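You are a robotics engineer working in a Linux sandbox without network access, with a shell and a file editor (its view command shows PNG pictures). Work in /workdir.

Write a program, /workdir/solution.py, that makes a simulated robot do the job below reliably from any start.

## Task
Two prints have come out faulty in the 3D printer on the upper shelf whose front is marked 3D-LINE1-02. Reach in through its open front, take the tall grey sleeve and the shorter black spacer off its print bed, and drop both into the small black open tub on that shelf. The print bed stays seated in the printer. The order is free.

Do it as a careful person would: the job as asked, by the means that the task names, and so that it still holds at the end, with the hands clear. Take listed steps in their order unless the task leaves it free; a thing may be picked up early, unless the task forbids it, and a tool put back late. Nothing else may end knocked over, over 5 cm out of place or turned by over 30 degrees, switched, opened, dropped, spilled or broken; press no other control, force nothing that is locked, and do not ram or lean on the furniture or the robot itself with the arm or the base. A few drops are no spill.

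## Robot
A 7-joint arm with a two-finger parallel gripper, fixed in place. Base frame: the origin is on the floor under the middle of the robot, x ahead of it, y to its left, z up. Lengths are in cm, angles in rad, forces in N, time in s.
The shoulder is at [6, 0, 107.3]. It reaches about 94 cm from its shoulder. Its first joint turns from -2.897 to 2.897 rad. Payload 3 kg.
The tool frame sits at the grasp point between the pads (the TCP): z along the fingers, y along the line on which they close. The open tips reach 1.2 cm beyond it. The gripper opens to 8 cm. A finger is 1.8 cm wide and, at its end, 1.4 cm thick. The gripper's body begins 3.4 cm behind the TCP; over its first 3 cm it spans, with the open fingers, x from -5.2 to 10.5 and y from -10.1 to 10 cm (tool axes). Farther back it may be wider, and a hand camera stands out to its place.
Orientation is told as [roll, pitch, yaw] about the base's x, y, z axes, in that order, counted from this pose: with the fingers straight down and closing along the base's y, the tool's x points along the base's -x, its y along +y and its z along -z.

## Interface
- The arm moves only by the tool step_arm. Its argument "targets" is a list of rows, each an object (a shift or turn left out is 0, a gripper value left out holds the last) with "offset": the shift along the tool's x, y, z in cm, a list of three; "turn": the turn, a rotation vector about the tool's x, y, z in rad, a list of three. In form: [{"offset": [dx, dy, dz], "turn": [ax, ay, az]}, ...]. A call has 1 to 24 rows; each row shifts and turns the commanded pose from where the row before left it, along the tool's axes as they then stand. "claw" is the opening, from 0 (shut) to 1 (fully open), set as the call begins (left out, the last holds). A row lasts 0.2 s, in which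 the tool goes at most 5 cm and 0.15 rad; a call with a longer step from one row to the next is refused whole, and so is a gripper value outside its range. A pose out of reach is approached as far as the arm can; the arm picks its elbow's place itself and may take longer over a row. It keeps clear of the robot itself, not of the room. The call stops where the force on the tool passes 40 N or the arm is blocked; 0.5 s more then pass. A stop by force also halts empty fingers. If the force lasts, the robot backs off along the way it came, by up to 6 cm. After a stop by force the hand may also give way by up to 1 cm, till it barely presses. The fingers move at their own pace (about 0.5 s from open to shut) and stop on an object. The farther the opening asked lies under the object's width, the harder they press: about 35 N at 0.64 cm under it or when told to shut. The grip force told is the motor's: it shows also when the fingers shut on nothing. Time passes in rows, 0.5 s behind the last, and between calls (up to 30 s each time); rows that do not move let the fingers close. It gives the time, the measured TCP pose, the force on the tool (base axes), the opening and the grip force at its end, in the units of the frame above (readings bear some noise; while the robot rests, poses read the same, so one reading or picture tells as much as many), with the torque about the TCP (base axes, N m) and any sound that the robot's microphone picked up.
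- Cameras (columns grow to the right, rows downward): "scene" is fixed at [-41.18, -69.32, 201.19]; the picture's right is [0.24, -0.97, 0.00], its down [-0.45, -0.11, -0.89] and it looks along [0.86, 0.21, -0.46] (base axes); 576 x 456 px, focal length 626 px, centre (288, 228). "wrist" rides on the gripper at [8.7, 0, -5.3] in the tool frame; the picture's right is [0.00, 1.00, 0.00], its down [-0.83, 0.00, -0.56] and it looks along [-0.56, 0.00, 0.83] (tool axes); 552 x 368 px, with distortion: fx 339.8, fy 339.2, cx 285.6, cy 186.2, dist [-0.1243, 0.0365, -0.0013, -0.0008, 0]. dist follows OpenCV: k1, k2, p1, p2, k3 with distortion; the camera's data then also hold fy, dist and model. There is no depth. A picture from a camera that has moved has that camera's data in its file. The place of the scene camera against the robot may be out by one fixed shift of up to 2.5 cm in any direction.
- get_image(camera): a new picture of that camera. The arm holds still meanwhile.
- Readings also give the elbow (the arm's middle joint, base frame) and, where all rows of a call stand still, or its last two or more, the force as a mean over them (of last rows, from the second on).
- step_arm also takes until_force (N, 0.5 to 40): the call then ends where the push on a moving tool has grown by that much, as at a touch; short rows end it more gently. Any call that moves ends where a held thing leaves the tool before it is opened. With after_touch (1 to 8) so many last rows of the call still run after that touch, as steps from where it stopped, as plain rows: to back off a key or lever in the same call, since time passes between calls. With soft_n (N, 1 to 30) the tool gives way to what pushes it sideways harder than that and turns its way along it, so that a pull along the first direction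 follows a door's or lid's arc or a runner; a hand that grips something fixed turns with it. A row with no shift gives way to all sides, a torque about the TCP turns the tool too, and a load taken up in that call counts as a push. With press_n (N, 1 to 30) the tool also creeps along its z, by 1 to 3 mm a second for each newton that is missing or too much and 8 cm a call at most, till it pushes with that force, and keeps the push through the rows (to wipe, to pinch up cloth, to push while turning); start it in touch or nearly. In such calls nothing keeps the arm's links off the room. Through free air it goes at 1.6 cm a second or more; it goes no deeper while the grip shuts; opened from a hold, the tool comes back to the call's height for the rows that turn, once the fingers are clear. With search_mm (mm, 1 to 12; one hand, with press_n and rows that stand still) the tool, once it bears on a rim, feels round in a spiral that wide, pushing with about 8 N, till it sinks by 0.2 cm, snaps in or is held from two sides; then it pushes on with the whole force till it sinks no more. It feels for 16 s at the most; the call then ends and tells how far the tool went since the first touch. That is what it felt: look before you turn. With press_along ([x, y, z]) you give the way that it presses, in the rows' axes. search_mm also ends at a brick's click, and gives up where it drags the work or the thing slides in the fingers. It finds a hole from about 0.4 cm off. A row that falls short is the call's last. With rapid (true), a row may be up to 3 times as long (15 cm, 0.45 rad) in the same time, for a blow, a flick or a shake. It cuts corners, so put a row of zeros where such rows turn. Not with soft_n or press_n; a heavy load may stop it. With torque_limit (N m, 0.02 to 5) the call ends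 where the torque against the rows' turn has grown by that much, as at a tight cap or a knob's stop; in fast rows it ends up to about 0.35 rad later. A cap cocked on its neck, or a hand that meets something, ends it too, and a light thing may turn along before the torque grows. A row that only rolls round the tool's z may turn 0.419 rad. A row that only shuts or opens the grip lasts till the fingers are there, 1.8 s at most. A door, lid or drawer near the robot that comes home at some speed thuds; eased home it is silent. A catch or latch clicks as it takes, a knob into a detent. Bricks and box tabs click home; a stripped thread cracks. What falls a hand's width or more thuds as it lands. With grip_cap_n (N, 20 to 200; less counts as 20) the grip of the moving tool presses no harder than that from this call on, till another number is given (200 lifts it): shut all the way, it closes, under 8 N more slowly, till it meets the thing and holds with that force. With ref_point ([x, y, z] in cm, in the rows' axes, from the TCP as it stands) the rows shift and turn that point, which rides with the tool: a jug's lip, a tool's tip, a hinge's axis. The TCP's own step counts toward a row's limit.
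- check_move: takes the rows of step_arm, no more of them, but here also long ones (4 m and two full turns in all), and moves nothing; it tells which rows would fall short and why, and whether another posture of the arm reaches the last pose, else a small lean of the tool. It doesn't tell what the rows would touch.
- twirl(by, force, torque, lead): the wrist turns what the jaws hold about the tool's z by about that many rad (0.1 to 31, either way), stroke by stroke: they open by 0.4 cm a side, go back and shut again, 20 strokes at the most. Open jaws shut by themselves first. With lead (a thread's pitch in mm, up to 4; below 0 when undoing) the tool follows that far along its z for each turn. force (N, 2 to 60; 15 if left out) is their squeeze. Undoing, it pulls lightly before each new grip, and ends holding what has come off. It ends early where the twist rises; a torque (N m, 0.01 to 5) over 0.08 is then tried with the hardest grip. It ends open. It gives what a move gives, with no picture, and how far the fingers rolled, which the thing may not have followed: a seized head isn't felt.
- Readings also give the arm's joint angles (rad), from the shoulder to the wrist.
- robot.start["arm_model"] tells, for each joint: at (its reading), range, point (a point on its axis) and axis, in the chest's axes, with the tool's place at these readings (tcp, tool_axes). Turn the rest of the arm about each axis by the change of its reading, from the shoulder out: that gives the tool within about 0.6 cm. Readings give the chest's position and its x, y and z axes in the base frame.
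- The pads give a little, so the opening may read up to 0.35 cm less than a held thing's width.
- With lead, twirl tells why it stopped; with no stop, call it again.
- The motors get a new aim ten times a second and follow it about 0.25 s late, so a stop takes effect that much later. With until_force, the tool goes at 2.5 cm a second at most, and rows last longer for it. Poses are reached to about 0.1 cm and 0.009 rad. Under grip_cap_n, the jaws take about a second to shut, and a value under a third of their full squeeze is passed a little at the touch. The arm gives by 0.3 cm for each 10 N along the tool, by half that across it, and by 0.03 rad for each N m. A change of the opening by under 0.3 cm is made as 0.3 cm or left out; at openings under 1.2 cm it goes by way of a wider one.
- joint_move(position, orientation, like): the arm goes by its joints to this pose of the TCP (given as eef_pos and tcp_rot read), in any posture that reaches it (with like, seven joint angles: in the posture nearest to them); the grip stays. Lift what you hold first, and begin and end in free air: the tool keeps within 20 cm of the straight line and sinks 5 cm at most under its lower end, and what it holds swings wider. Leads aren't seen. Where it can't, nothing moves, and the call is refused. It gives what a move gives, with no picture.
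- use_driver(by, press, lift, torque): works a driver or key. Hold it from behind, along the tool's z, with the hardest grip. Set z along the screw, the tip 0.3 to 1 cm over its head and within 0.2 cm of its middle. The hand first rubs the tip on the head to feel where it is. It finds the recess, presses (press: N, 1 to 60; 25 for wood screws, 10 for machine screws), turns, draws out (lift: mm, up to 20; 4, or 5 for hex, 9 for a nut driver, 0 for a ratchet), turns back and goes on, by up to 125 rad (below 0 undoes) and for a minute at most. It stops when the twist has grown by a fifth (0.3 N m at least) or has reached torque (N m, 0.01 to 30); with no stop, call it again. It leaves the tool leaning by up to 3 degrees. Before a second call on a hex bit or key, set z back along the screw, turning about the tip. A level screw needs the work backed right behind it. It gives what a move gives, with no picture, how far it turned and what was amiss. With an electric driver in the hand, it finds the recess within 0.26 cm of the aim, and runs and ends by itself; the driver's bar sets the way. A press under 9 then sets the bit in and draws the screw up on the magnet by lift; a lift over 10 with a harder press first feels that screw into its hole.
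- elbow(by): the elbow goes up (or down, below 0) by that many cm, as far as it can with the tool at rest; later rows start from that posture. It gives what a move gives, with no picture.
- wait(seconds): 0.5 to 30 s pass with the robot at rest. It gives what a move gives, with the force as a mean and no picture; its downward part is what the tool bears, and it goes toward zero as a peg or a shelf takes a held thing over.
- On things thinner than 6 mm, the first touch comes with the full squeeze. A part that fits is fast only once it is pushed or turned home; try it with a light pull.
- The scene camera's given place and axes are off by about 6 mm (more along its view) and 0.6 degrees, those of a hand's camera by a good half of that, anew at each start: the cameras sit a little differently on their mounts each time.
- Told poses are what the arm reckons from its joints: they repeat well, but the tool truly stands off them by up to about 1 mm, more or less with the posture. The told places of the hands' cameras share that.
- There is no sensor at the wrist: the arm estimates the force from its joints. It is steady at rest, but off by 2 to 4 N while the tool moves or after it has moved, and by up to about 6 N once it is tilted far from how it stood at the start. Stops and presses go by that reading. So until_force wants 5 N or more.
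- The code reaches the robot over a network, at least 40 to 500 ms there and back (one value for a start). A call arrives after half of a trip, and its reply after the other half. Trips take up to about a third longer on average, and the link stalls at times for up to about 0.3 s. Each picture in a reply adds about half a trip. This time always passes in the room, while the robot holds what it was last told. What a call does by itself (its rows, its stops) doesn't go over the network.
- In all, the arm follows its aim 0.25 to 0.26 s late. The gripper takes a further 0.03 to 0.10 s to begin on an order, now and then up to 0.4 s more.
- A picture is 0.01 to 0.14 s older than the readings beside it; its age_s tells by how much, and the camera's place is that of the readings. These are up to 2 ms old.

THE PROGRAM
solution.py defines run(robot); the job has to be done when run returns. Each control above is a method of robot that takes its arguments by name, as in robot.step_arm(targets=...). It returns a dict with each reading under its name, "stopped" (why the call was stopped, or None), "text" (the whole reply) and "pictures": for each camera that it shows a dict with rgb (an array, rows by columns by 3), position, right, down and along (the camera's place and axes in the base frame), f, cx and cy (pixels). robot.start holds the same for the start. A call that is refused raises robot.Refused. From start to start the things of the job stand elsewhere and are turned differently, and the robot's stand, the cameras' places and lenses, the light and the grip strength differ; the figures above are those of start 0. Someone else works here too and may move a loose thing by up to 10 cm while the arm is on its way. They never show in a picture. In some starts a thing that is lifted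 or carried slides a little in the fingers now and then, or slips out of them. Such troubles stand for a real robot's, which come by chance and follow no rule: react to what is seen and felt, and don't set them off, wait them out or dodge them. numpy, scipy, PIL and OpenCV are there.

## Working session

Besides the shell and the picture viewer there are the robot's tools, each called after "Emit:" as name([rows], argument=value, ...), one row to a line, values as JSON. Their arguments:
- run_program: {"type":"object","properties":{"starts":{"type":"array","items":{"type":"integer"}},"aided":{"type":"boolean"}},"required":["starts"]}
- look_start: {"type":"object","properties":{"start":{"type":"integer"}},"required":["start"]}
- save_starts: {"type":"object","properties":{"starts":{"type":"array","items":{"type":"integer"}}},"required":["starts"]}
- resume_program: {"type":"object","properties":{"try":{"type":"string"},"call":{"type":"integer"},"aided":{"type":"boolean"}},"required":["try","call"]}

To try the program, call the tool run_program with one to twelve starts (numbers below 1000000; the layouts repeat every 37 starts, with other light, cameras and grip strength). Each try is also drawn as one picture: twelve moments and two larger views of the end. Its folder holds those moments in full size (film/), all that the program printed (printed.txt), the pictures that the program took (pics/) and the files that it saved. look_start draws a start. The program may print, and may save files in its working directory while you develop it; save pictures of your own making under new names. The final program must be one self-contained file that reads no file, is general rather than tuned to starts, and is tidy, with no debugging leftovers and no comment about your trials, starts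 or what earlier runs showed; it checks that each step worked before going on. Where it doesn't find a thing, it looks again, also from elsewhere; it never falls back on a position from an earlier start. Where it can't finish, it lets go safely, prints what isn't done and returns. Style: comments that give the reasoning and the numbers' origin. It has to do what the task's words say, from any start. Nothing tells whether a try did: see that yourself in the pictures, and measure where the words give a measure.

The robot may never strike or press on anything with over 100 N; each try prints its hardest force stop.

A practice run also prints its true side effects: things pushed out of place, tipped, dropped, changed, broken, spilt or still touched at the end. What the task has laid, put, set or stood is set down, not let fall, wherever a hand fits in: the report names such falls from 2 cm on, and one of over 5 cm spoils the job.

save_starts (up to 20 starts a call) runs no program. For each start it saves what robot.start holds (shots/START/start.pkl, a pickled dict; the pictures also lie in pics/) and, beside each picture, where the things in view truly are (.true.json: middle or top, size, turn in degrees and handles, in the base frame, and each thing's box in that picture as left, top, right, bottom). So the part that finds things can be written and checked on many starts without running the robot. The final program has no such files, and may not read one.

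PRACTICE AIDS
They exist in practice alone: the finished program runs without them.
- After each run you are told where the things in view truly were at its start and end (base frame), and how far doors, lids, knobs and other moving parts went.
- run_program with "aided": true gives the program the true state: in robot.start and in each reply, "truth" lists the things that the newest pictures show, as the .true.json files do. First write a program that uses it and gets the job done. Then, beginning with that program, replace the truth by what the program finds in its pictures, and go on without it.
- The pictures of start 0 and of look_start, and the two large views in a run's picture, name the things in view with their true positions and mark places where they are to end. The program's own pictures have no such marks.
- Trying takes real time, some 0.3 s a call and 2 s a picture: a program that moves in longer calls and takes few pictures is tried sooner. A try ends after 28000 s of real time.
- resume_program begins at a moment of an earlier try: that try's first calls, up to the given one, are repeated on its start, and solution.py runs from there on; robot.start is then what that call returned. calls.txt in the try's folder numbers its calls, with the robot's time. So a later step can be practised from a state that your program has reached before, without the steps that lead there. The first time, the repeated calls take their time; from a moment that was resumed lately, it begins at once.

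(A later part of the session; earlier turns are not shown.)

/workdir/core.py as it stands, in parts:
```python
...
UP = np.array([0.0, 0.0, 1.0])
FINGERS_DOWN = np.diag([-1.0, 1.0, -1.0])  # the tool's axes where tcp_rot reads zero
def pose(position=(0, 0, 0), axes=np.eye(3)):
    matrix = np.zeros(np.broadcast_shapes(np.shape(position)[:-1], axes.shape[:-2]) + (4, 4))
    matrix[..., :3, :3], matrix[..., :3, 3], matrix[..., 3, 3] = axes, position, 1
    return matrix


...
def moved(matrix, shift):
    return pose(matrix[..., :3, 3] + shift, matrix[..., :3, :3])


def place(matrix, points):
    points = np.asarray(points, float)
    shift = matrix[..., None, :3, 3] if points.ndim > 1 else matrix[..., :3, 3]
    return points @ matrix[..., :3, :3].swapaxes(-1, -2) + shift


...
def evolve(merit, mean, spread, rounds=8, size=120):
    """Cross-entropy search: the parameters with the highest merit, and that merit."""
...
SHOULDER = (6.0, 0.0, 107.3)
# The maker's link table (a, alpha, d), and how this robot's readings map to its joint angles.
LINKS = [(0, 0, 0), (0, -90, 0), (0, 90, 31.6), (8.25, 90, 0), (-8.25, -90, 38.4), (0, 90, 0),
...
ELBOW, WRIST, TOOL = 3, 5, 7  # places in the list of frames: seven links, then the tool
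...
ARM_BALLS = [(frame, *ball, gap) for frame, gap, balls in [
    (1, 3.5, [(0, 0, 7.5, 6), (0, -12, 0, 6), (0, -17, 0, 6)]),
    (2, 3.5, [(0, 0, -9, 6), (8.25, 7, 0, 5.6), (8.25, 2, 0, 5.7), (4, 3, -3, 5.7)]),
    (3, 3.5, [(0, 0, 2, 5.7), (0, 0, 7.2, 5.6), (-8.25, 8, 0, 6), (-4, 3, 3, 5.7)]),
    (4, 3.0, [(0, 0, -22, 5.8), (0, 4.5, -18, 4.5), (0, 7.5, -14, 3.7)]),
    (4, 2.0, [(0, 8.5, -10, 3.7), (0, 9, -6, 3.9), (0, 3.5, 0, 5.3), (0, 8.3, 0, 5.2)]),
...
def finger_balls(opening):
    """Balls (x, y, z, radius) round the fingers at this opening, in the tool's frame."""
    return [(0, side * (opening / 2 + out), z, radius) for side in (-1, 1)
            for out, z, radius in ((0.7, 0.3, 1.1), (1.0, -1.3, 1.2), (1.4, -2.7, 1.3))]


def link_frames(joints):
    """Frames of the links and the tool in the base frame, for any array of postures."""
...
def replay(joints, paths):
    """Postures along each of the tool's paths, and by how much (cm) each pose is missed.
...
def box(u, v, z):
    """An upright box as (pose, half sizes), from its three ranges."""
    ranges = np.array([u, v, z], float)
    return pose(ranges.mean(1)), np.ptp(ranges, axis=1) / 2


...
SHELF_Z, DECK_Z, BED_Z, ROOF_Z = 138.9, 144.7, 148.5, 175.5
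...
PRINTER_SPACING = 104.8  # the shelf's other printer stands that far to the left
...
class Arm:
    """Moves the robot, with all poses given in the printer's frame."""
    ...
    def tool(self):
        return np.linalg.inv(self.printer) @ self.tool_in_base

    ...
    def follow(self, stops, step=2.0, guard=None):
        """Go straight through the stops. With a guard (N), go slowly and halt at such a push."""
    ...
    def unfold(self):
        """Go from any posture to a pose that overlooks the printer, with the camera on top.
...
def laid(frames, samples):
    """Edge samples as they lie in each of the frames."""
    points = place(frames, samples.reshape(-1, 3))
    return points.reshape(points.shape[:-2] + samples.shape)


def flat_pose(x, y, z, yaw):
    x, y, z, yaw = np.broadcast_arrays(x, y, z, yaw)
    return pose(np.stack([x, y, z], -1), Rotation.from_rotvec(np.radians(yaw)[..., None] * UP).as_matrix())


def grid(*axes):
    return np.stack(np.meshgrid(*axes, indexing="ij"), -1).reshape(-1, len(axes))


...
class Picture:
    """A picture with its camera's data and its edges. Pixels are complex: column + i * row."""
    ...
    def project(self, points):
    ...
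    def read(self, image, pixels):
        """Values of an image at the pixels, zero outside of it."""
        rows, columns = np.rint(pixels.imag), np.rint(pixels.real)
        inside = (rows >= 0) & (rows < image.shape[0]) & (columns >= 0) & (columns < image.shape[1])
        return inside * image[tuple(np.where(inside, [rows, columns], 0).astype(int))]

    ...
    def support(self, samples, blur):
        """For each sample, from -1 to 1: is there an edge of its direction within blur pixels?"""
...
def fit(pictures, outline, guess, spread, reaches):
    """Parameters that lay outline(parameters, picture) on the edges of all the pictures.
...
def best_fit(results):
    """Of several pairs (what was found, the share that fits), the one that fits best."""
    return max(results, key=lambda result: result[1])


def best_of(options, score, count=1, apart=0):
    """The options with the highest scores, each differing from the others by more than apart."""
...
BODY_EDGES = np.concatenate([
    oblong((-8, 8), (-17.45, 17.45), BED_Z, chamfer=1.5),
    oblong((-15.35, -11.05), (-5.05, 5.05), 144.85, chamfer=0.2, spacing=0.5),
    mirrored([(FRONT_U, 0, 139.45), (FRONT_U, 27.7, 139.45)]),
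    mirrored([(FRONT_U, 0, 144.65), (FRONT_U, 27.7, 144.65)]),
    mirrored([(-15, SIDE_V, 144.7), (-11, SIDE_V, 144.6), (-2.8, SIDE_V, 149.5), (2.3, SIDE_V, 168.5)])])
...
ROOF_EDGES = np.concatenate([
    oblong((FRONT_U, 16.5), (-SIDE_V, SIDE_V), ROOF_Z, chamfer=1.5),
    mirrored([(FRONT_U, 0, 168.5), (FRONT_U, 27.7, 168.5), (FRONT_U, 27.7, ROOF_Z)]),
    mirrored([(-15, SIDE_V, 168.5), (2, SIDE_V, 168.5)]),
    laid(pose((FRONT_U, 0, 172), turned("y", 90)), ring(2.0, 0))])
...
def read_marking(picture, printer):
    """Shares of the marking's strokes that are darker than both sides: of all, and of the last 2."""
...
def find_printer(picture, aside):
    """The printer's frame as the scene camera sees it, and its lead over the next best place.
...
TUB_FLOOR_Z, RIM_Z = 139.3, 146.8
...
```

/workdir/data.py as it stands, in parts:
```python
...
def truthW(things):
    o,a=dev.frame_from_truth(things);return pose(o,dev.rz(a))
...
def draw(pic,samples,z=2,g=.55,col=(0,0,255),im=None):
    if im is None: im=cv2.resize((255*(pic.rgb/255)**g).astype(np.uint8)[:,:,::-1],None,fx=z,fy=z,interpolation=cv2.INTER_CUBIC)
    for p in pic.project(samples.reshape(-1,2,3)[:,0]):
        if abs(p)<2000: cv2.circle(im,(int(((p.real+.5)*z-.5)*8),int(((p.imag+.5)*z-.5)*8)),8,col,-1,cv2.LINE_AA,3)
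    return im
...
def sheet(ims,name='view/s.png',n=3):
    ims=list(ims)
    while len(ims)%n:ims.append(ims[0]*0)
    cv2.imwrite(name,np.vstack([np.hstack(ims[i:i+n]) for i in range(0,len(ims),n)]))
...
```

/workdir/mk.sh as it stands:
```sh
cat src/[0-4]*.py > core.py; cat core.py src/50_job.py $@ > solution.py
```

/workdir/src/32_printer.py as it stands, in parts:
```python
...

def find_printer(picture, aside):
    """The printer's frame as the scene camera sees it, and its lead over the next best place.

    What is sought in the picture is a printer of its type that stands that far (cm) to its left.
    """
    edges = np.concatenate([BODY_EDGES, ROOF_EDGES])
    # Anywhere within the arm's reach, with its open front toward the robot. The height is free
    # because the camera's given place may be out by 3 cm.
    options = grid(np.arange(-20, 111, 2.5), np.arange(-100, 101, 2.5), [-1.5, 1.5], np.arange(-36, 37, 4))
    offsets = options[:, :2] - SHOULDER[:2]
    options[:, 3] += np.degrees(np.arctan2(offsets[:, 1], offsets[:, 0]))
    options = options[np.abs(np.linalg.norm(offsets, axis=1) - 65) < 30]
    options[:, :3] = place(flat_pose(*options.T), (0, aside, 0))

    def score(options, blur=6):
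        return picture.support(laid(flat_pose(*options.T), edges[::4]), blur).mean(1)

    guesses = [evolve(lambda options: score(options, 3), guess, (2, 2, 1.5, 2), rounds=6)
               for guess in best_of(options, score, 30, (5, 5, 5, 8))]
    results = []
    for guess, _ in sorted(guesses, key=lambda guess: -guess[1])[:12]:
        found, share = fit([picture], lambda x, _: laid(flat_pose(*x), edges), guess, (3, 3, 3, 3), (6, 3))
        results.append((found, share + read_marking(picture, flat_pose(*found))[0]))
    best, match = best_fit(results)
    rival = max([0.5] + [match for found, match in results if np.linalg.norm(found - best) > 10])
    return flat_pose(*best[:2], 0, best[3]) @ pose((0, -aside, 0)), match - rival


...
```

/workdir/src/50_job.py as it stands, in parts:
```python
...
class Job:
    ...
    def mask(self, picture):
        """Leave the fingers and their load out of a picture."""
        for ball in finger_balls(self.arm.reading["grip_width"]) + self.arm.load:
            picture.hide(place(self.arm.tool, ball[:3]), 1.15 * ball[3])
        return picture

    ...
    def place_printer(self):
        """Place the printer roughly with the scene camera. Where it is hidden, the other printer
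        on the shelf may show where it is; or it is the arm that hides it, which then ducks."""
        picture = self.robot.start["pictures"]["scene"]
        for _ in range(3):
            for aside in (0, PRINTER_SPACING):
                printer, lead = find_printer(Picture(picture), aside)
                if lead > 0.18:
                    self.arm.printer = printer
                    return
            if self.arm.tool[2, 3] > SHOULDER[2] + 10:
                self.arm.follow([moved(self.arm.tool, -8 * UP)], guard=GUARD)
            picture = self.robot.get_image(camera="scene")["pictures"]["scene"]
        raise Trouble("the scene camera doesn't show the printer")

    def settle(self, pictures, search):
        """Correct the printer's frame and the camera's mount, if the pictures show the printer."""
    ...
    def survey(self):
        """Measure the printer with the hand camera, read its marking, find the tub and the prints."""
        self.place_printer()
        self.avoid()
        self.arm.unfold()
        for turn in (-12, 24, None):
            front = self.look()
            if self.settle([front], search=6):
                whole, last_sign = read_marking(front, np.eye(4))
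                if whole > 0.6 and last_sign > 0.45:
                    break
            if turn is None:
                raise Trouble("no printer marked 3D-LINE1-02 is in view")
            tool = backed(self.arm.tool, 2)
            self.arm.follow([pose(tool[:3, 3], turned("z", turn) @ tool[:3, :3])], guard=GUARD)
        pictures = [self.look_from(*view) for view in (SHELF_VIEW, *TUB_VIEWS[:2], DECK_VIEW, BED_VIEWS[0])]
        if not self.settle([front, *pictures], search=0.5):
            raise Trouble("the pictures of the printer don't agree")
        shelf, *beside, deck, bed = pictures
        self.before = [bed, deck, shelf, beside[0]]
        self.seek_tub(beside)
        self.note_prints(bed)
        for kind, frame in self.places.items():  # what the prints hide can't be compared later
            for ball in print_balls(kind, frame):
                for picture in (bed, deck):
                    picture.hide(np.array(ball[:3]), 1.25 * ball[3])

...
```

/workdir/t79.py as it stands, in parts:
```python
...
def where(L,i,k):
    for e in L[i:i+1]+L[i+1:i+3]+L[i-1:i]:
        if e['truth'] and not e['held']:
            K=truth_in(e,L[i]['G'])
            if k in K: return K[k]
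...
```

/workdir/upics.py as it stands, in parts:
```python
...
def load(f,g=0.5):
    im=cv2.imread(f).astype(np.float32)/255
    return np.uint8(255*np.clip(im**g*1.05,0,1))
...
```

Emit:
save_starts(starts=[2060,2061,2062,2063,2064,2065,2066,2067,2068,2069,2070,2071,2072,2073,2074,2075,2076,2077,2078,2079])

```text
shots/2060: start.pkl, pics/000_scene.true.json, pics/000_wrist.true.json
shots/2061: start.pkl, pics/000_scene.true.json, pics/000_wrist.true.json
shots/2062: start.pkl, pics/000_scene.true.json, pics/000_wrist.true.json
shots/2063: start.pkl, pics/000_scene.true.json, pics/000_wrist.true.json
shots/2064: start.pkl, pics/000_scene.true.json, pics/000_wrist.true.json
shots/2065: start.pkl, pics/000_scene.true.json, pics/000_wrist.true.json
shots/2066: start.pkl, pics/000_scene.true.json, pics/000_wrist.true.json
shots/2067: start.pkl, pics/000_scene.true.json, pics/000_wrist.true.json
shots/2068: start.pkl, pics/000_scene.true.json, pics/000_wrist.true.json
shots/2069: start.pkl, pics/000_scene.true.json, pics/000_wrist.true.json
shots/2070: start.pkl, pics/000_scene.true.json, pics/000_wrist.true.json
shots/2071: start.pkl, pics/000_scene.true.json, pics/000_wrist.true.json
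shots/2072: start.pkl, pics/000_scene.true.json, pics/000_wrist.true.json
shots/2073: start.pkl, pics/000_scene.true.json, pics/000_wrist.true.json
shots/2074: start.pkl, pics/000_scene.true.json, pics/000_wrist.true.json
shots/2075: start.pkl, pics/000_scene.true.json, pics/000_wrist.true.json
shots/2076: start.pkl, pics/000_scene.true.json, pics/000_wrist.true.json
shots/2077: start.pkl, pics/000_scene.true.json, pics/000_wrist.true.json
shots/2078: start.pkl, pics/000_scene.true.json, pics/000_wrist.true.json
shots/2079: start.pkl, pics/000_scene.true.json, pics/000_wrist.true.json
```

Emit:
save_starts(starts=[2080,2081,2082,2083,2084,2085,2086,2087,2088,2089,2090,2091,2092,2093,2094,2095,2096,2097,2098,2099])

```text
shots/2080: start.pkl, pics/000_scene.true.json, pics/000_wrist.true.json
shots/2081: start.pkl, pics/000_scene.true.json, pics/000_wrist.true.json
shots/2082: start.pkl, pics/000_scene.true.json, pics/000_wrist.true.json
shots/2083: start.pkl, pics/000_scene.true.json, pics/000_wrist.true.json
shots/2084: start.pkl, pics/000_scene.true.json, pics/000_wrist.true.json
shots/2085: start.pkl, pics/000_scene.true.json, pics/000_wrist.true.json
shots/2086: start.pkl, pics/000_scene.true.json, pics/000_wrist.true.json
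shots/2087: start.pkl, pics/000_scene.true.json, pics/000_wrist.true.json
shots/2088: start.pkl, pics/000_scene.true.json, pics/000_wrist.true.json
shots/2089: start.pkl, pics/000_scene.true.json, pics/000_wrist.true.json
shots/2090: start.pkl, pics/000_scene.true.json, pics/000_wrist.true.json
shots/2091: start.pkl, pics/000_scene.true.json, pics/000_wrist.true.json
shots/2092: start.pkl, pics/000_scene.true.json, pics/000_wrist.true.json
shots/2093: start.pkl, pics/000_scene.true.json, pics/000_wrist.true.json
shots/2094: start.pkl, pics/000_scene.true.json, pics/000_wrist.true.json
shots/2095: start.pkl, pics/000_scene.true.json, pics/000_wrist.true.json
shots/2096: start.pkl, pics/000_scene.true.json, pics/000_wrist.true.json
shots/2097: start.pkl, pics/000_scene.true.json, pics/000_wrist.true.json
shots/2098: start.pkl, pics/000_scene.true.json, pics/000_wrist.true.json
shots/2099: start.pkl, pics/000_scene.true.json, pics/000_wrist.true.json
```

Emit:
save_starts(starts=[2100,2101,2102,2103,2104,2105,2106,2107,2108,2109,2110,2111,2112,2113,2114,2115,2116,2117,2118,2119])

```text
shots/2100: start.pkl, pics/000_scene.true.json, pics/000_wrist.true.json
shots/2101: start.pkl, pics/000_scene.true.json, pics/000_wrist.true.json
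shots/2102: start.pkl, pics/000_scene.true.json, pics/000_wrist.true.json
shots/2103: start.pkl, pics/000_scene.true.json, pics/000_wrist.true.json
shots/2104: start.pkl, pics/000_scene.true.json, pics/000_wrist.true.json
shots/2105: start.pkl, pics/000_scene.true.json, pics/000_wrist.true.json
shots/2106: start.pkl, pics/000_scene.true.json, pics/000_wrist.true.json
shots/2107: start.pkl, pics/000_scene.true.json, pics/000_wrist.true.json
shots/2108: start.pkl, pics/000_scene.true.json, pics/000_wrist.true.json
shots/2109: start.pkl, pics/000_scene.true.json, pics/000_wrist.true.json
shots/2110: start.pkl, pics/000_scene.true.json, pics/000_wrist.true.json
shots/2111: start.pkl, pics/000_scene.true.json, pics/000_wrist.true.json
shots/2112: start.pkl, pics/000_scene.true.json, pics/000_wrist.true.json
shots/2113: start.pkl, pics/000_scene.true.json, pics/000_wrist.true.json
shots/2114: start.pkl, pics/000_scene.true.json, pics/000_wrist.true.json
shots/2115: start.pkl, pics/000_scene.true.json, pics/000_wrist.true.json
shots/2116: start.pkl, pics/000_scene.true.json, pics/000_wrist.true.json
shots/2117: start.pkl, pics/000_scene.true.json, pics/000_wrist.true.json
shots/2118: start.pkl, pics/000_scene.true.json, pics/000_wrist.true.json
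shots/2119: start.pkl, pics/000_scene.true.json, pics/000_wrist.true.json
```

Emit:
save_starts(starts=[2120,2121,2122,2123,2124,2125,2126,2127,2128,2129,2130,2131,2132,2133,2134,2135,2136,2137,2138,2139])

```text
shots/2120: start.pkl, pics/000_scene.true.json, pics/000_wrist.true.json
shots/2121: start.pkl, pics/000_scene.true.json, pics/000_wrist.true.json
shots/2122: start.pkl, pics/000_scene.true.json, pics/000_wrist.true.json
shots/2123: start.pkl, pics/000_scene.true.json, pics/000_wrist.true.json
shots/2124: start.pkl, pics/000_scene.true.json, pics/000_wrist.true.json
shots/2125: start.pkl, pics/000_scene.true.json, pics/000_wrist.true.json
shots/2126: start.pkl, pics/000_scene.true.json, pics/000_wrist.true.json
shots/2127: start.pkl, pics/000_scene.true.json, pics/000_wrist.true.json
shots/2128: start.pkl, pics/000_scene.true.json, pics/000_wrist.true.json
shots/2129: start.pkl, pics/000_scene.true.json, pics/000_wrist.true.json
shots/2130: start.pkl, pics/000_scene.true.json, pics/000_wrist.true.json
shots/2131: start.pkl, pics/000_scene.true.json, pics/000_wrist.true.json
shots/2132: start.pkl, pics/000_scene.true.json, pics/000_wrist.true.json
shots/2133: start.pkl, pics/000_scene.true.json, pics/000_wrist.true.json
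shots/2134: start.pkl, pics/000_scene.true.json, pics/000_wrist.true.json
shots/2135: start.pkl, pics/000_scene.true.json, pics/000_wrist.true.json
shots/2136: start.pkl, pics/000_scene.true.json, pics/000_wrist.true.json
shots/2137: start.pkl, pics/000_scene.true.json, pics/000_wrist.true.json
shots/2138: start.pkl, pics/000_scene.true.json, pics/000_wrist.true.json
shots/2139: start.pkl, pics/000_scene.true.json, pics/000_wrist.true.json
```

Emit:
save_starts(starts=[2140,2141,2142,2143,2144,2145,2146,2147,2148,2149,2150,2151,2152,2153,2154,2155,2156,2157,2158,2159])

```text
shots/2140: start.pkl, pics/000_scene.true.json, pics/000_wrist.true.json
shots/2141: start.pkl, pics/000_scene.true.json, pics/000_wrist.true.json
shots/2142: start.pkl, pics/000_scene.true.json, pics/000_wrist.true.json
shots/2143: start.pkl, pics/000_scene.true.json, pics/000_wrist.true.json
shots/2144: start.pkl, pics/000_scene.true.json, pics/000_wrist.true.json
shots/2145: start.pkl, pics/000_scene.true.json, pics/000_wrist.true.json
shots/2146: start.pkl, pics/000_scene.true.json, pics/000_wrist.true.json
shots/2147: start.pkl, pics/000_scene.true.json, pics/000_wrist.true.json
shots/2148: start.pkl, pics/000_scene.true.json, pics/000_wrist.true.json
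shots/2149: start.pkl, pics/000_scene.true.json, pics/000_wrist.true.json
shots/2150: start.pkl, pics/000_scene.true.json, pics/000_wrist.true.json
shots/2151: start.pkl, pics/000_scene.true.json, pics/000_wrist.true.json
shots/2152: start.pkl, pics/000_scene.true.json, pics/000_wrist.true.json
shots/2153: start.pkl, pics/000_scene.true.json, pics/000_wrist.true.json
shots/2154: start.pkl, pics/000_scene.true.json, pics/000_wrist.true.json
shots/2155: start.pkl, pics/000_scene.true.json, pics/000_wrist.true.json
shots/2156: start.pkl, pics/000_scene.true.json, pics/000_wrist.true.json
shots/2157: start.pkl, pics/000_scene.true.json, pics/000_wrist.true.json
shots/2158: start.pkl, pics/000_scene.true.json, pics/000_wrist.true.json
shots/2159: start.pkl, pics/000_scene.true.json, pics/000_wrist.true.json
```

Emit:
save_starts(starts=[2160,2161,2162,2163,2164,2165,2166,2167,2168,2169,2170,2171,2172,2173,2174,2175,2176,2177,2178,2179])

```text
shots/2160: start.pkl, pics/000_scene.true.json, pics/000_wrist.true.json
shots/2161: start.pkl, pics/000_scene.true.json, pics/000_wrist.true.json
shots/2162: start.pkl, pics/000_scene.true.json, pics/000_wrist.true.json
shots/2163: start.pkl, pics/000_scene.true.json, pics/000_wrist.true.json
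shots/2164: start.pkl, pics/000_scene.true.json, pics/000_wrist.true.json
shots/2165: start.pkl, pics/000_scene.true.json, pics/000_wrist.true.json
shots/2166: start.pkl, pics/000_scene.true.json, pics/000_wrist.true.json
shots/2167: start.pkl, pics/000_scene.true.json, pics/000_wrist.true.json
shots/2168: start.pkl, pics/000_scene.true.json, pics/000_wrist.true.json
shots/2169: start.pkl, pics/000_scene.true.json, pics/000_wrist.true.json
shots/2170: start.pkl, pics/000_scene.true.json, pics/000_wrist.true.json
shots/2171: start.pkl, pics/000_scene.true.json, pics/000_wrist.true.json
shots/2172: start.pkl, pics/000_scene.true.json, pics/000_wrist.true.json
shots/2173: start.pkl, pics/000_scene.true.json, pics/000_wrist.true.json
shots/2174: start.pkl, pics/000_scene.true.json, pics/000_wrist.true.json
shots/2175: start.pkl, pics/000_scene.true.json, pics/000_wrist.true.json
shots/2176: start.pkl, pics/000_scene.true.json, pics/000_wrist.true.json
shots/2177: start.pkl, pics/000_scene.true.json, pics/000_wrist.true.json
shots/2178: start.pkl, pics/000_scene.true.json, pics/000_wrist.true.json
shots/2179: start.pkl, pics/000_scene.true.json, pics/000_wrist.true.json
```

Emit:
save_starts(starts=[2180,2181,2182,2183,2184,2185,2186,2187,2188,2189,2190,2191,2192,2193,2194,2195,2196,2197,2198,2199])

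```text
shots/2180: start.pkl, pics/000_scene.true.json, pics/000_wrist.true.json
shots/2181: start.pkl, pics/000_scene.true.json, pics/000_wrist.true.json
shots/2182: start.pkl, pics/000_scene.true.json, pics/000_wrist.true.json
shots/2183: start.pkl, pics/000_scene.true.json, pics/000_wrist.true.json
shots/2184: start.pkl, pics/000_scene.true.json, pics/000_wrist.true.json
shots/2185: start.pkl, pics/000_scene.true.json, pics/000_wrist.true.json
shots/2186: start.pkl, pics/000_scene.true.json, pics/000_wrist.true.json
shots/2187: start.pkl, pics/000_scene.true.json, pics/000_wrist.true.json
shots/2188: start.pkl, pics/000_scene.true.json, pics/000_wrist.true.json
shots/2189: start.pkl, pics/000_scene.true.json, pics/000_wrist.true.json
shots/2190: start.pkl, pics/000_scene.true.json, pics/000_wrist.true.json
shots/2191: start.pkl, pics/000_scene.true.json, pics/000_wrist.true.json
shots/2192: start.pkl, pics/000_scene.true.json, pics/000_wrist.true.json
shots/2193: start.pkl, pics/000_scene.true.json, pics/000_wrist.true.json
shots/2194: start.pkl, pics/000_scene.true.json, pics/000_wrist.true.json
shots/2195: start.pkl, pics/000_scene.true.json, pics/000_wrist.true.json
shots/2196: start.pkl, pics/000_scene.true.json, pics/000_wrist.true.json
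shots/2197: start.pkl, pics/000_scene.true.json, pics/000_wrist.true.json
shots/2198: start.pkl, pics/000_scene.true.json, pics/000_wrist.true.json
shots/2199: start.pkl, pics/000_scene.true.json, pics/000_wrist.true.json
```

```bash
cd /workdir && sh mk.sh && cat > t83.py <<'E'
"""find_printer on all saved starts: t83.py <part> <tag> [min start]"""
from data import *
import sys
part=int(sys.argv[1]);lo=int(sys.argv[3]) if len(sys.argv)>3 else 0;out={}
for n,s in enumerate(sorted(int(x) for x in os.listdir('shots'))):
    if n%2!=part or s<lo: continue
    d,t=dev.load(s)
    try: W=truthW(t)
    except Exception: 
        try: W=truthW(dev.load(s%37)[1])
        except Exception: continue
    c=d['pictures']['scene'];R=[]
    for aside in (0,PRINTER_SPACING):
        P,lead=find_printer(Picture(c),aside);E=np.linalg.inv(W)@P
        R.append((lead,E[0,3],E[1,3],np.degrees(np.arctan2(E[1,0],E[0,0]))))
        if lead>0.18: break
    out[s]=R
pickle.dump(out,open(f'o83{sys.argv[2]}{part}.pkl','wb'))
E
cat > cmp83.py <<'E'
import pickle,sys,numpy as np
np.set_printoptions(suppress=True,precision=2,linewidth=200)
D={}
for k in '01': D.update(pickle.load(open(f'o83{sys.argv[1]}{k}.pkl','rb')))
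print(len(D),'lead pct',np.percentile([r[0][0] for r in D.values()],[1,5,25,50]),'err pct',np.percentile([np.hypot(*r[-1][1:3]) for r in D.values()],[50,90,99]))
for s,R in sorted(D.items()):
    if R[0][0]<0.25 or np.hypot(*R[-1][1:3])>3.5 or abs(R[-1][3])>2.5: print(s,*np.array(R))
E
export OMP_NUM_THREADS=1; (python t83.py 0 a 2000 & python t83.py 1 a 2000; wait); python cmp83.py a
```

```text
200 lead pct [0.42 0.46 0.64 0.9 ] err pct [1.78 2.8  4.37]
2033 [ 0.17  2.42 -0.2   0.11] [  0.01 -38.74 -33.32 -42.93]
2058 [ 0.15 -0.9  -0.79  0.04] [  0.04 -85.46 -93.8  -90.18]
2076 [ 0.78  2.82  2.7  -0.42]
2118 [ 0.91  2.85 -2.04 -0.16]
```

```bash
cd /workdir && cat > t84.py <<'E'
from data import *
import sys
ims=[]
for s in map(int,sys.argv[1:]):
    d,t=dev.load(s)
    try: W=truthW(t)
    except Exception: W=truthW(dev.load(s%37)[1])
    p=Picture(d['pictures']['scene']);im=draw(p,laid(W,np.concatenate([BODY_EDGES,ROOF_EDGES])),z=1,g=.5)
    cv2.putText(im,str(s),(5,20),0,0.6,(0,255,255),2);ims.append(im)
sheet(ims)
E
OMP_NUM_THREADS=1 python t84.py 258 2033 2058
```

```text
(no output)
```

View /workdir/view/s.png

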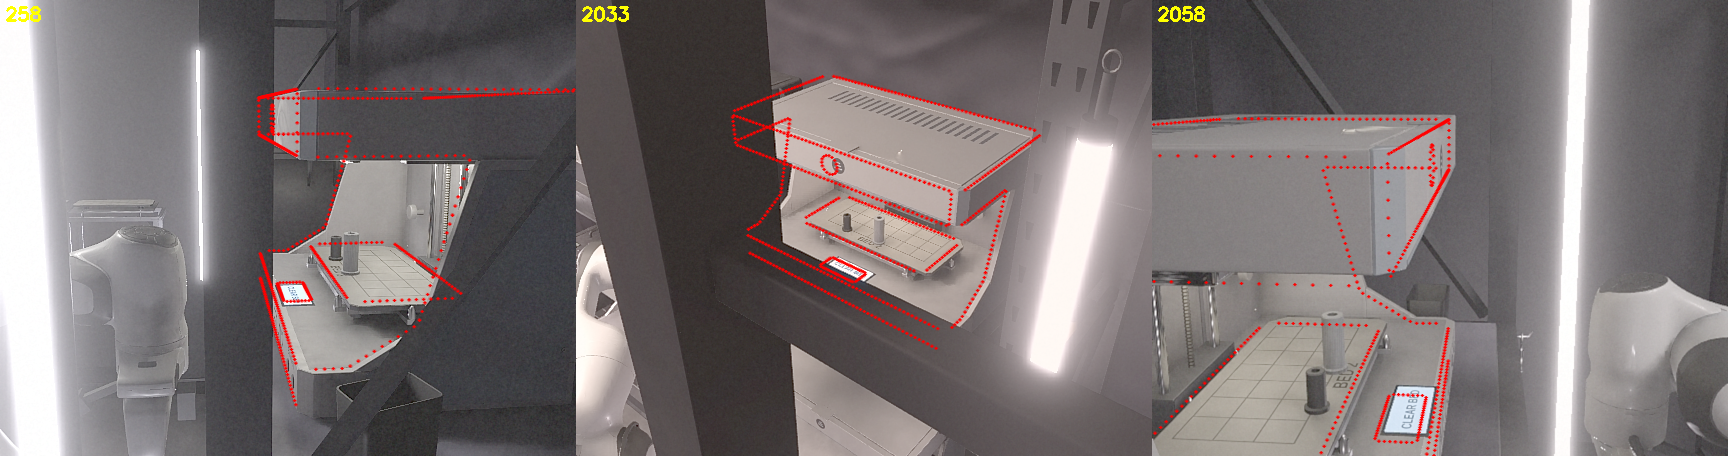

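```bash
cd /workdir && cat > t85.py <<'E'
"""dump find_printer's candidates on all saved starts"""
from data import *
import sys
def cands(picture, aside):
    edges = np.concatenate([BODY_EDGES, ROOF_EDGES])
    options = grid(np.arange(-20, 111, 2.5), np.arange(-100, 101, 2.5), [-1.5, 1.5], np.arange(-36, 37, 4))
    offsets = options[:, :2] - SHOULDER[:2]
    options[:, 3] += np.degrees(np.arctan2(offsets[:, 1], offsets[:, 0]))
    options = options[np.abs(np.linalg.norm(offsets, axis=1) - 65) < 30]
    options[:, :3] = place(flat_pose(*options.T), (0, aside, 0))
    def score(options, blur=6):
        return picture.support(laid(flat_pose(*options.T), edges[::4]), blur).mean(1)
    guesses = [evolve(lambda options: score(options, 3), guess, (2, 2, 1.5, 2), rounds=6)
               for guess in best_of(options, score, 30, (5, 5, 5, 8))]
    results = []
    for guess, _ in sorted(guesses, key=lambda guess: -guess[1])[:12]:
        found, share = fit([picture], lambda x, _: laid(flat_pose(*x), edges), guess, (3, 3, 3, 3), (6, 3))
        results.append((*found, share, read_marking(picture, flat_pose(*found))[0]))
    return np.array(results)
def allscenes():
    for s in sorted(int(x) for x in os.listdir('shots')):
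        d,t=dev.load(s)
        try: W=truthW(t)
        except Exception:
            try: W=truthW(dev.load(s%37)[1])
            except Exception: continue
        yield str(s),d['pictures']['scene'],W
    for f in sorted(glob.glob('runs/0[2-9]*/pics/*_scene.png')):
        if f.endswith('000_scene.png'): continue
        c=json.load(open(f[:-4]+'.json'));c['rgb']=cv2.imread(f)[:,:,::-1];s=int(f.split('start')[1].split('/')[0])
        yield f[5:8]+f'_{s}_'+f[-13:-10],c,truthW(dev.load(s%37)[1])
if __name__=='__main__':
    part=int(sys.argv[1]);out={}
    for n,(s,c,W) in enumerate(allscenes()):
        if n%2!=part: continue
        p=Picture(c);out[s]=[cands(p,a) for a in (0,PRINTER_SPACING)]
    pickle.dump(out,open(f'o85_{part}.pkl','wb'))
E
export OMP_NUM_THREADS=1; (python t85.py 0 & python t85.py 1; wait); ls -la o85_*
```

```text
Still running in the background as job /tmp/bash_jobs.1000/00027e89765b (pid 16801).
```

```bash
cd /workdir && cat > t86.py <<'E'
from t85 import *
np.set_printoptions(suppress=True,precision=2,linewidth=200)
D={}
for k in '01': D.update(pickle.load(open(f'o85_{k}.pkl','rb')))
T={}
for s,c,W in allscenes():
    if s not in D: continue
    p=Picture(c);rows=[]
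    for aside,C in zip((0,PRINTER_SPACING),D[s]):
        R=[]
        for r in C:
            F=flat_pose(*r[:4]);E=np.linalg.inv(W)@flat_pose(r[0],r[1],0,r[3])@pose((0,-aside,0))
            inner=p.read(p.grey,p.project(place(F,grid(np.linspace(-14.8,-11.6,4),np.linspace(-4.5,4.5,7),[144.85]))))
            outer=p.read(p.grey,p.project(place(F,grid(np.linspace(-14.8,-11.6,4),[-9,-7.5,7.5,9],[144.85]))))
            R.append((*r,np.hypot(E[0,3],E[1,3]),np.degrees(np.arctan2(E[1,0],E[0,0])),np.median(inner),np.median(outer),(inner>200).mean()))
        rows.append(np.array(R))
    T[s]=rows
pickle.dump(T,open('o86.pkl','wb'))
E
OMP_NUM_THREADS=1 python t86.py; cat > t87.py <<'E'
import pickle,numpy as np
np.set_printoptions(suppress=True,precision=2,linewidth=200)
T=pickle.load(open('o86.pkl','rb'));print(len(T))
for a in (0,1):
    good=[R[a][R[a][:,6]<5][np.argmax(R[a][R[a][:,6]<5][:,4])] for R in T.values() if (R[a][:,6]<5).any()]
    good=np.array(good);bad=np.concatenate([R[a][R[a][:,6]>10] for R in T.values()])
    print('aside',a,len(good),len(bad))
    for name,k in (('share',4),('marking',5),('inner',8),('outer',9),('lit',10)):
        print(' ',name,'good',np.percentile(good[:,k],[0,1,5,50,95]),'bad',np.percentile(bad[:,k],[50,95,99,99.9,100]))
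for s,R in T.items():
    C=R[0];m=C[:,4]+C[:,5];b=m.argmax();riv=max([0.5]+list(m[np.linalg.norm(C[:,:4]-C[b,:4],axis=1)>10]))
    if m[b]-riv<0.3 or C[b,6]>4.5:
        print(s,'lead',round(m[b]-riv,2));o=np.argsort(-m)[:3]
        for i in o: print('    ',C[i,4:])
E
python t87.py
```

```text
446
aside 0 442 2123
  share good [0.41 0.45 0.5  0.76 0.88] bad [0.4  0.54 0.57 0.61 0.62]
  marking good [0.03 0.15 0.38 0.9  0.97] bad [0.16 0.29 0.33 0.37 0.4 ]
  inner good [ 55.17  62.57 195.18 226.25 251.67] bad [ 99.5  207.47 254.67 255.   255.  ]
  outer good [ 42.5   47.77  88.53 107.67 131.82] bad [ 98.17 197.88 254.5  255.   255.  ]
  lit good [0.   0.01 0.29 0.82 0.93] bad [0.  0.5 1.  1.  1. ]
aside 1 43 5073
  share good [0.17 0.18 0.19 0.49 0.69] bad [0.21 0.42 0.47 0.53 0.58]
  marking good [0.   0.   0.   0.22 0.56] bad [0.09 0.27 0.35 0.39 0.43]
  inner good [  0.     0.     0.   211.   249.65] bad [ 65.67 168.9  254.83 255.   255.  ]
  outer good [  0.     0.     0.   107.   143.82] bad [ 68.67 168.23 254.67 255.   255.  ]
  lit good [0.   0.   0.   0.68 0.93] bad [0.   0.07 1.   1.   1.  ]
120 lead 0.04
     [  0.38   0.29  38.61 -35.72  22.33  23.     0.  ]
     [  0.44   0.19  18.66 -56.93 122.5  117.17   0.  ]
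     [  0.39   0.23  31.93 -35.73  22.67  22.33   0.  ]
258 lead 0.04
     [  0.52   0.23   1.07   0.22 243.   114.33   0.86]
     [  0.55   0.16   9.28  -5.53 199.5  135.     0.5 ]
     [  0.59   0.1    3.07  -5.45 243.17 113.17   0.68]
1168 lead 0.2
     [  0.41   0.3    0.9    0.64 252.   114.67   0.89]
     [  0.27   0.27   0.55  -6.22 251.67  84.5    0.86]
     [  0.23   0.23  26.05  -0.51 126.33 119.67   0.  ]
2033 lead 0.17
     [  0.66   0.03   2.43   0.11 250.67 122.83   0.82]
     [  0.66   0.03   2.41   0.34 249.67 122.83   0.79]
     [  0.65   0.03   2.37   0.34 250.17 123.17   0.75]
2058 lead 0.15
     [  0.56   0.12   1.2    0.04 209.17  92.33   0.82]
     [  0.54   0.12   1.19   0.03 209.17  92.33   0.82]
     [ 0.49  0.04 45.51  2.79 35.33 40.    0.  ]
024_40_091 lead 0.26
     [  0.6    0.19   3.04   1.19 247.67 124.     0.89]
     [  0.59   0.19   3.05   1.04 247.67 124.     0.89]
     [  0.57   0.19   3.08   1.02 247.33 124.     0.89]
029_120_003 lead 0.04
     [  0.39   0.29  37.24 -35.73  22.67  22.67   0.  ]
     [  0.44   0.19  18.65 -56.93 123.83 116.83   0.  ]
     [  0.45   0.14  20.79 -56.9   87.67 119.67   0.04]
029_120_006 lead 0.01
     [  0.39   0.27  36.42 -35.7   23.    22.67   0.  ]
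     [  0.38   0.27  25.85 -35.7   22.5   22.33   0.  ]
     [  0.4    0.24  30.51 -35.69  22.5   22.5    0.  ]
029_120_007 lead 0.04
     [  0.4    0.29  36.83 -35.7   22.83  22.67   0.  ]
     [  0.45   0.2   18.66 -56.92 125.83 117.33   0.  ]
     [  0.4    0.23  30.63 -35.69  22.83  22.5    0.  ]
050_258_003 lead 0.12
     [  0.53   0.23   1.11   0.22 242.83 114.5    0.86]
     [  0.59   0.16   6.43  -5.5  241.83 116.     0.64]
     [  0.64   0.06   1.49  -5.48 243.5  113.5    0.86]
050_258_006 lead 0.19
     [  0.59   0.19   7.03  -5.53 243.67 116.5    0.68]
     [  0.51   0.23   1.16   0.27 242.83 113.83   0.82]
     [  0.64   0.06   1.39  -5.51 243.33 112.33   0.82]
```

```bash
cd /workdir && sed -i 's/(inner>200).mean()))/(inner>1.5*np.median(outer)+20).mean()))/' t86.py && OMP_NUM_THREADS=1 python t86.py && cat > t88.py <<'E'
import pickle,numpy as np
np.set_printoptions(suppress=True,precision=2,linewidth=200)
T=pickle.load(open('o86.pkl','rb'))
for a in (0,1):
    bad=np.concatenate([R[a][R[a][:,6]>10] for R in T.values()]);print('lit of bad',np.percentile(bad[:,10],[50,95,99,99.9,100]))
for w,floor in ((0.3,0.55),(0.4,0.55),(0.5,0.6)):
    print('w',w,floor);wrong=[]
    for s,R in T.items():
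        out=[]
        for C in R:
            m=C[:,4]+np.maximum(C[:,5]-0.4,0)+w*C[:,10];b=m.argmax();riv=max([floor]+list(m[np.linalg.norm(C[:,:4]-C[b,:4],axis=1)>10]))
            out.append((m[b]-riv,C[b,6],C[b,7]))
            if C[b,6]>10: wrong.append((round(m[b]-riv,2),s))
        o=out[0] if out[0][0]>0.18 else out[1]
        if out[0][0]<0.24 or o[1]>4.5 or abs(o[2])>3: print('  ',s,*np.array(out))
    print('  highest wrong leads',sorted(wrong)[-4:])
E
python t88.py
```

```text
lit of bad [0.   0.39 0.86 1.   1.  ]
lit of bad [0.   0.   0.36 0.93 1.  ]
w 0.3 0.55
   120 [ -0.09   7.6  -45.09] [0.51 1.38 0.12]
   258 [ 0.25  3.07 -5.45] [ 0.02 33.16 -5.63]
   1022 [0.22 3.48 0.21] [ -0.33  79.69 -97.76]
   1030 [0.12 1.4  1.21] [ -0.11  61.6  -91.79]
   1168 [0.13 0.9  0.64] [ -0.32 111.14 -49.8 ]
   1178 [ 0.23  1.09 -0.48] [ -0.23  63.66 -90.2 ]
   2025 [0.23 1.34 0.33] [ -0.3   97.29 -81.01]
   2066 [0.17 2.14 0.43] [ -0.1   77.66 -64.33]
   029_120_003 [ -0.09  20.79 -56.9 ] [0.5  1.39 0.13]
   029_120_006 [ -0.09  21.63 -45.11] [0.52 1.39 0.14]
   029_120_007 [ -0.09  17.06 -45.09] [0.51 1.41 0.12]
   050_258_003 [ 0.35  1.49 -5.48] [ 0.03 32.6  -5.63]
   050_258_006 [ 0.35  1.39 -5.51] [ 0.03 35.18 -5.6 ]
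  highest wrong leads [(np.float64(-0.02), '1120'), (np.float64(0.02), '258'), (np.float64(0.03), '050_258_003'), (np.float64(0.03), '050_258_006')]
w 0.4 0.55
   120 [ -0.09   7.6  -45.09] [0.59 1.38 0.12]
   258 [ 0.32  3.07 -5.45] [ 0.02 33.16 -5.63]
   1030 [0.13 1.4  1.21] [ -0.11  61.6  -91.79]
   1168 [0.23 0.9  0.64] [ -0.31 111.14 -49.8 ]
   2066 [0.23 2.14 0.43] [ -0.1   77.66 -64.33]
   029_120_003 [ -0.08  20.79 -56.9 ] [0.58 1.39 0.13]
   029_120_006 [ -0.09  21.63 -45.11] [0.6  1.39 0.14]
   029_120_007 [ -0.09  20.81 -56.9 ] [0.6  1.41 0.12]
   050_258_003 [ 0.43  1.49 -5.48] [ 0.03 32.6  -5.63]
   050_258_006 [ 0.43  1.39 -5.51] [ 0.03 35.18 -5.6 ]
  highest wrong leads [(np.float64(0.03), '050_258_006'), (np.float64(0.04), '1087'), (np.float64(0.05), '2126'), (np.float64(0.06), '2032')]
w 0.5 0.6
   120 [ -0.14   7.6  -45.09] [0.62 1.38 0.12]
   258 [0.15 1.07 0.22] [-0.03 33.16 -5.63]
   1030 [0.09 1.4  1.21] [ -0.16  61.6  -91.79]
   1178 [ 0.22  1.09 -0.48] [ -0.25  63.66 -90.2 ]
   2066 [0.23 2.14 0.43] [ -0.15  77.66 -64.33]
   029_120_003 [ -0.13  20.79 -56.9 ] [0.62 1.39 0.13]
   029_120_006 [ -0.14  21.63 -45.11] [0.63 1.39 0.14]
   029_120_007 [ -0.14  20.81 -56.9 ] [0.63 1.41 0.12]
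   050_258_003 [ 0.47  1.49 -5.48] [-0.02 32.6  -5.63]
   050_258_006 [ 0.47  1.39 -5.51] [-0.02 35.18 -5.6 ]
  highest wrong leads [(np.float64(0.05), '2094'), (np.float64(0.06), '1087'), (np.float64(0.09), '2126'), (np.float64(0.11), '2032')]
```

```bash
cd /workdir && cat > t88.py <<'E'
import pickle,numpy as np
np.set_printoptions(suppress=True,precision=2,linewidth=200)
T=pickle.load(open('o86.pkl','rb'))
for c in (0,0.2,0.3,0.4):
  for w in (0.3,0.4,0.5):
    for floor in (0.5,0.6,0.7):
        right=[];wrong=[]
        for s,R in T.items():
            best=[]
            for C in R:
                m=C[:,4]+np.maximum(C[:,5],c)+w*C[:,10];b=m.argmax();riv=max([floor+c]+list(m[np.linalg.norm(C[:,:4]-C[b,:4],axis=1)>12]))
                if C[b,6]>8 or abs(C[b,7])>8: wrong.append((round(float(m[b]-riv),2),s))
                else: best.append((round(float(m[b]-riv),2),s))
            right.append(max(best+[(-9,s)]))
        print(c,w,floor,sorted(right)[:3],sorted(wrong)[-2:],'gap',round(sorted(right)[0][0]-max(wrong)[0],2))
E
python t88.py | sort -k1,1 | awk '{print $NF, $0}' | sort -rn | head -8 | cut -d' ' -f2-
```

```text
0 0.4 0.6 [(0.33, '1030'), (0.4, '050_258_006'), (0.4, '2058')] [(0.1, '2067'), (0.11, '1087')] gap 0.22
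0 0.3 0.6 [(0.31, '050_258_006'), (0.32, '1030'), (0.33, '2033')] [(0.08, '2160'), (0.1, '2067')] gap 0.21
0 0.4 0.5 [(0.4, '050_258_006'), (0.4, '2058'), (0.43, '1030')] [(0.19, '2094'), (0.21, '1087')] gap 0.19
0 0.4 0.7 [(0.23, '1030'), (0.32, '2033'), (0.34, '2058')] [(0.06, '1170'), (0.06, '2041')] gap 0.17
0 0.3 0.5 [(0.31, '050_258_006'), (0.35, '258'), (0.36, '2058')] [(0.14, '1002'), (0.14, '1027')] gap 0.17
0.2 0.3 0.5 [(0.22, '1030'), (0.24, '2058'), (0.28, '1168')] [(0.06, '1170'), (0.06, '2041')] gap 0.16
0 0.3 0.7 [(0.22, '1030'), (0.23, '2033'), (0.25, '2058')] [(0.06, '1170'), (0.06, '2041')] gap 0.16
0 0.5 0.6 [(0.34, '1030'), (0.44, '2058'), (0.47, '1178')] [(0.18, '2094'), (0.19, '1087')] gap 0.15
```

```bash
cd /workdir && python - <<'E'
p='src/32_printer.py'; s=open(p).read()
old='''        results.append((found, share + read_marking(picture, flat_pose(*found))[0]))
    best, match = best_fit(results)
    rival = max([0.5] + [match for found, match in results if np.linalg.norm(found - best) > 10])
'''
new='''        # The marking is the best proof, but it doesn't show from the side; the display does.
        printer = flat_pose(*found)
        results.append((found, share + read_marking(picture, printer)[0] + 0.4 * glow(picture, printer)))
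    best, match = best_fit(results)
    rival = max([0.6] + [match for found, match in results if np.linalg.norm(found - best) > 12])
'''
assert old in s; s=s.replace(old,new)
old='''def find_printer(picture, aside):'''
new='''def glow(picture, printer):
    """The share of the display that is lit: there it is about twice as bright as the deck beside it."""
    field, beside = (picture.read(picture.grey, picture.project(
        place(printer, grid(np.linspace(-14.8, -11.6, 4), v, [DECK_Z]))))
        for v in (np.linspace(-4.5, 4.5, 7), [-9, -7.5, 7.5, 9]))
    return (field > 1.5 * np.median(beside) + 20).mean()


def find_printer(picture, aside):'''
s=s.replace(old,new); open(p,'w').write(s)
p='src/50_job.py'; s=open(p).read()
s=s.replace("if lead > 0.18:","if lead > 0.2:  # chance alone gives leads of up to 0.1")
s=s.replace("self.settle([front], search=6)","self.settle([front], search=8)")
open(p,'w').write(s)
E
sh mk.sh; cat > t89.py <<'E'
"""self distance along unfold: t89.py part"""
from data import *
import sys
np.set_printoptions(suppress=True,precision=2,linewidth=200)
class Fake:
    def __init__(s,d): s.start=d;s.q=np.array(d['joint angles'],float);s.log=[]
    def step_arm(s,targets,claw=None,until_force=None):
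        T=link_frames(s.q)[TOOL];P=[]
        for r in targets:
            T=T@pose(r.get('offset',(0,0,0)),Rotation.from_rotvec(r.get('turn',(0,0,0))).as_matrix());P.append(T)
        Q=replay(s.q,np.array(P)[None])[0][0];s.q=Q[-1];s.log+=list(Q);T=link_frames(s.q)[TOOL]
        return {'joint angles':s.q.copy(),'eef_pos':T[:3,3],'tcp_rot':Rotation.from_matrix(T[:3,:3]@FINGERS_DOWN).as_euler('xyz'),'stopped':None,'grip_width':8}
def selfgap(Q):
    B=np.array(ARM_BALLS+[(TOOL,*b,0.1) for b in finger_balls(8)]);F=link_frames(np.array(Q))
    C=np.concatenate([place(F[:,k],B[B[:,0]==k,1:4]) for k in range(TOOL+1)],-2)
    h=B[:,0]>=5;u=B[:,0]<=2
    d=np.linalg.norm(C[:,h,None]-C[:,None,u],axis=-1)-B[h,4][:,None]-B[u,4]
    col=np.where(C[:,h,2]<SHOULDER[2],np.linalg.norm(C[:,h,:2]-SHOULDER[:2],axis=-1),np.linalg.norm(C[:,h]-SHOULDER,axis=-1))-B[h,4]-8
    t=B[:,0]==TOOL;f=(B[:,0]==4)&(B[:,3]<-12)|(B[:,0]==3)
    e=np.linalg.norm(C[:,t,None]-C[:,None,f],axis=-1)-B[t,4][:,None]-B[f,4]
    return d.min((1,2)),col.min(1),e.min((1,2))
def trial(d,P,ducks):
    r=Fake(d);a=Arm(r);a.printer=P;a.things=[box((-24, 6), (-44, -30), (SHELF_Z, RIM_Z))]
    for _ in range(ducks):
        if a.tool[2,3]>SHOULDER[2]+10: a.follow([moved(a.tool,-8*UP)])
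    n=len(r.log);a.unfold();return np.array(r.log[n:])
if __name__=='__main__':
    part=int(sys.argv[1])
    if part==0:
        d,t=dev.load(258);c=json.load(open('runs/050_start258/pics/006_scene.json'))
        Q=trial(d,flat_pose(61.05,-5.61,0,-5.5),2);g=selfgap(Q);print('258',len(Q));print(np.array(g)[:,:26].round(0));print(Q[:26:4])
    for s in range(part,37,2):
        d,t=dev.load(s);out=[]
        for ducks in (0,2):
            try: Q=trial(d,truthW(t),ducks);out+=[np.min(selfgap(Q),1).round(0)]
            except Trouble as e: out.append(str(e))
        print(s,*out,flush=True)
E
export OMP_NUM_THREADS=1; (python t89.py 0 > o89_0.txt & python t89.py 1 > o89_1.txt; wait); head -12 o89_0.txt; tail -n +13 o89_0.txt | cat - o89_1.txt | paste - - -
```

```text
258 82
[[18. 18. 18. 18. 18. 18. 18. 18. 18. 18. 18. 18. 18. 18. 17. 17. 17. 17. 16. 15. 15. 14. 13. 12. 12. 12.]
 [15. 14. 14. 15. 14. 14. 13. 13. 13. 12. 11. 10.  9.  8.  7.  6.  5.  4.  3.  3.  2.  1.  1.  1.  1.  2.]
 [17. 16. 16. 16. 16. 16. 16. 16. 15. 15. 15. 15. 15. 15. 14. 14. 14. 14. 14. 14. 13. 13. 12. 11. 11. 10.]]
[[-0.52 -0.89 -0.18  2.65 -0.1   1.43 -0.57]
 [-0.6  -0.7  -0.39  2.67 -0.09  1.45 -0.66]
 [-0.69 -0.5  -0.62  2.7  -0.07  1.48 -0.77]
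 [-0.79 -0.27 -0.87  2.72 -0.01  1.51 -0.91]
 [-0.88 -0.02 -1.05  2.74  0.08  1.55 -1.08]
 [-1.04  0.24 -1.12  2.75  0.18  1.66 -1.24]
 [-1.01  0.17 -1.13  2.72  0.18  1.94 -1.18]]
0 [28. 41. 14.] [28. 31. 14.]
2 [28. 41. 12.] [28. 34. 15.]	4 [28. 26. 12.] [19. 16. 15.]	6 [24. 25.  8.] [ 8.  5. 11.]
8 [ 4.  4. 12.] [ 4.  4. 12.]	10 [26. 25. 13.] [15. 11. 16.]	12 [27. 26. 13.] [16. 13. 17.]
14 [28. 33. 15.] [27. 21. 15.]	16 [26. 25. 11.] [17. 13. 16.]	18 [20. 26.  6.] [20. 15. 17.]
20 [27. 25. 14.] [18. 13. 16.]	22 [28. 41. 14.] [28. 34. 17.]	24 [27. 25. 13.] [16. 13. 16.]
26 [28. 42. 12.] [28. 34. 14.]	28 [23. 23. 11.] [17. 13. 15.]	30 [17. 13. 11.] [10.  8. 13.]
32 [28. 32. 15.] [21. 17. 16.]	34 [28. 33. 15.] [27. 22. 15.]	36 [22. 26.  7.] [21. 17.  9.]
1 [27. 32. 11.] [25. 22. 16.]	3 [28. 41. 14.] [28. 34. 18.]	5 [28. 33. 13.] [21. 20. 14.]
7 [21. 22.  9.] [17. 13. 16.]	9 [28. 41. 15.] [28. 31. 15.]	11 [28. 32. 14.] [28. 24. 17.]
13 [28. 41. 14.] [28. 30. 18.]	15 [28. 27. 12.] [13. 17.  1.]	17 [28. 32. 14.] [25. 23. 17.]
19 [26. 27. 13.] [27. 24. 15.]	21 [24. 25. 10.] [19. 14. 16.]	23 [28. 33. 16.] [28. 24. 16.]
25 [28. 33. 14.] [26. 21. 17.]	27 [25. 26.  9.] [17. 13. 10.]	29 [28. 32. 15.] [26. 23. 18.]
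31 [28. 26. 12.] [19. 16. 14.]	33 [28. 26. 13.] [19. 16. 15.]	35 [24. 24.  9.] [17. 13. 16.]
```

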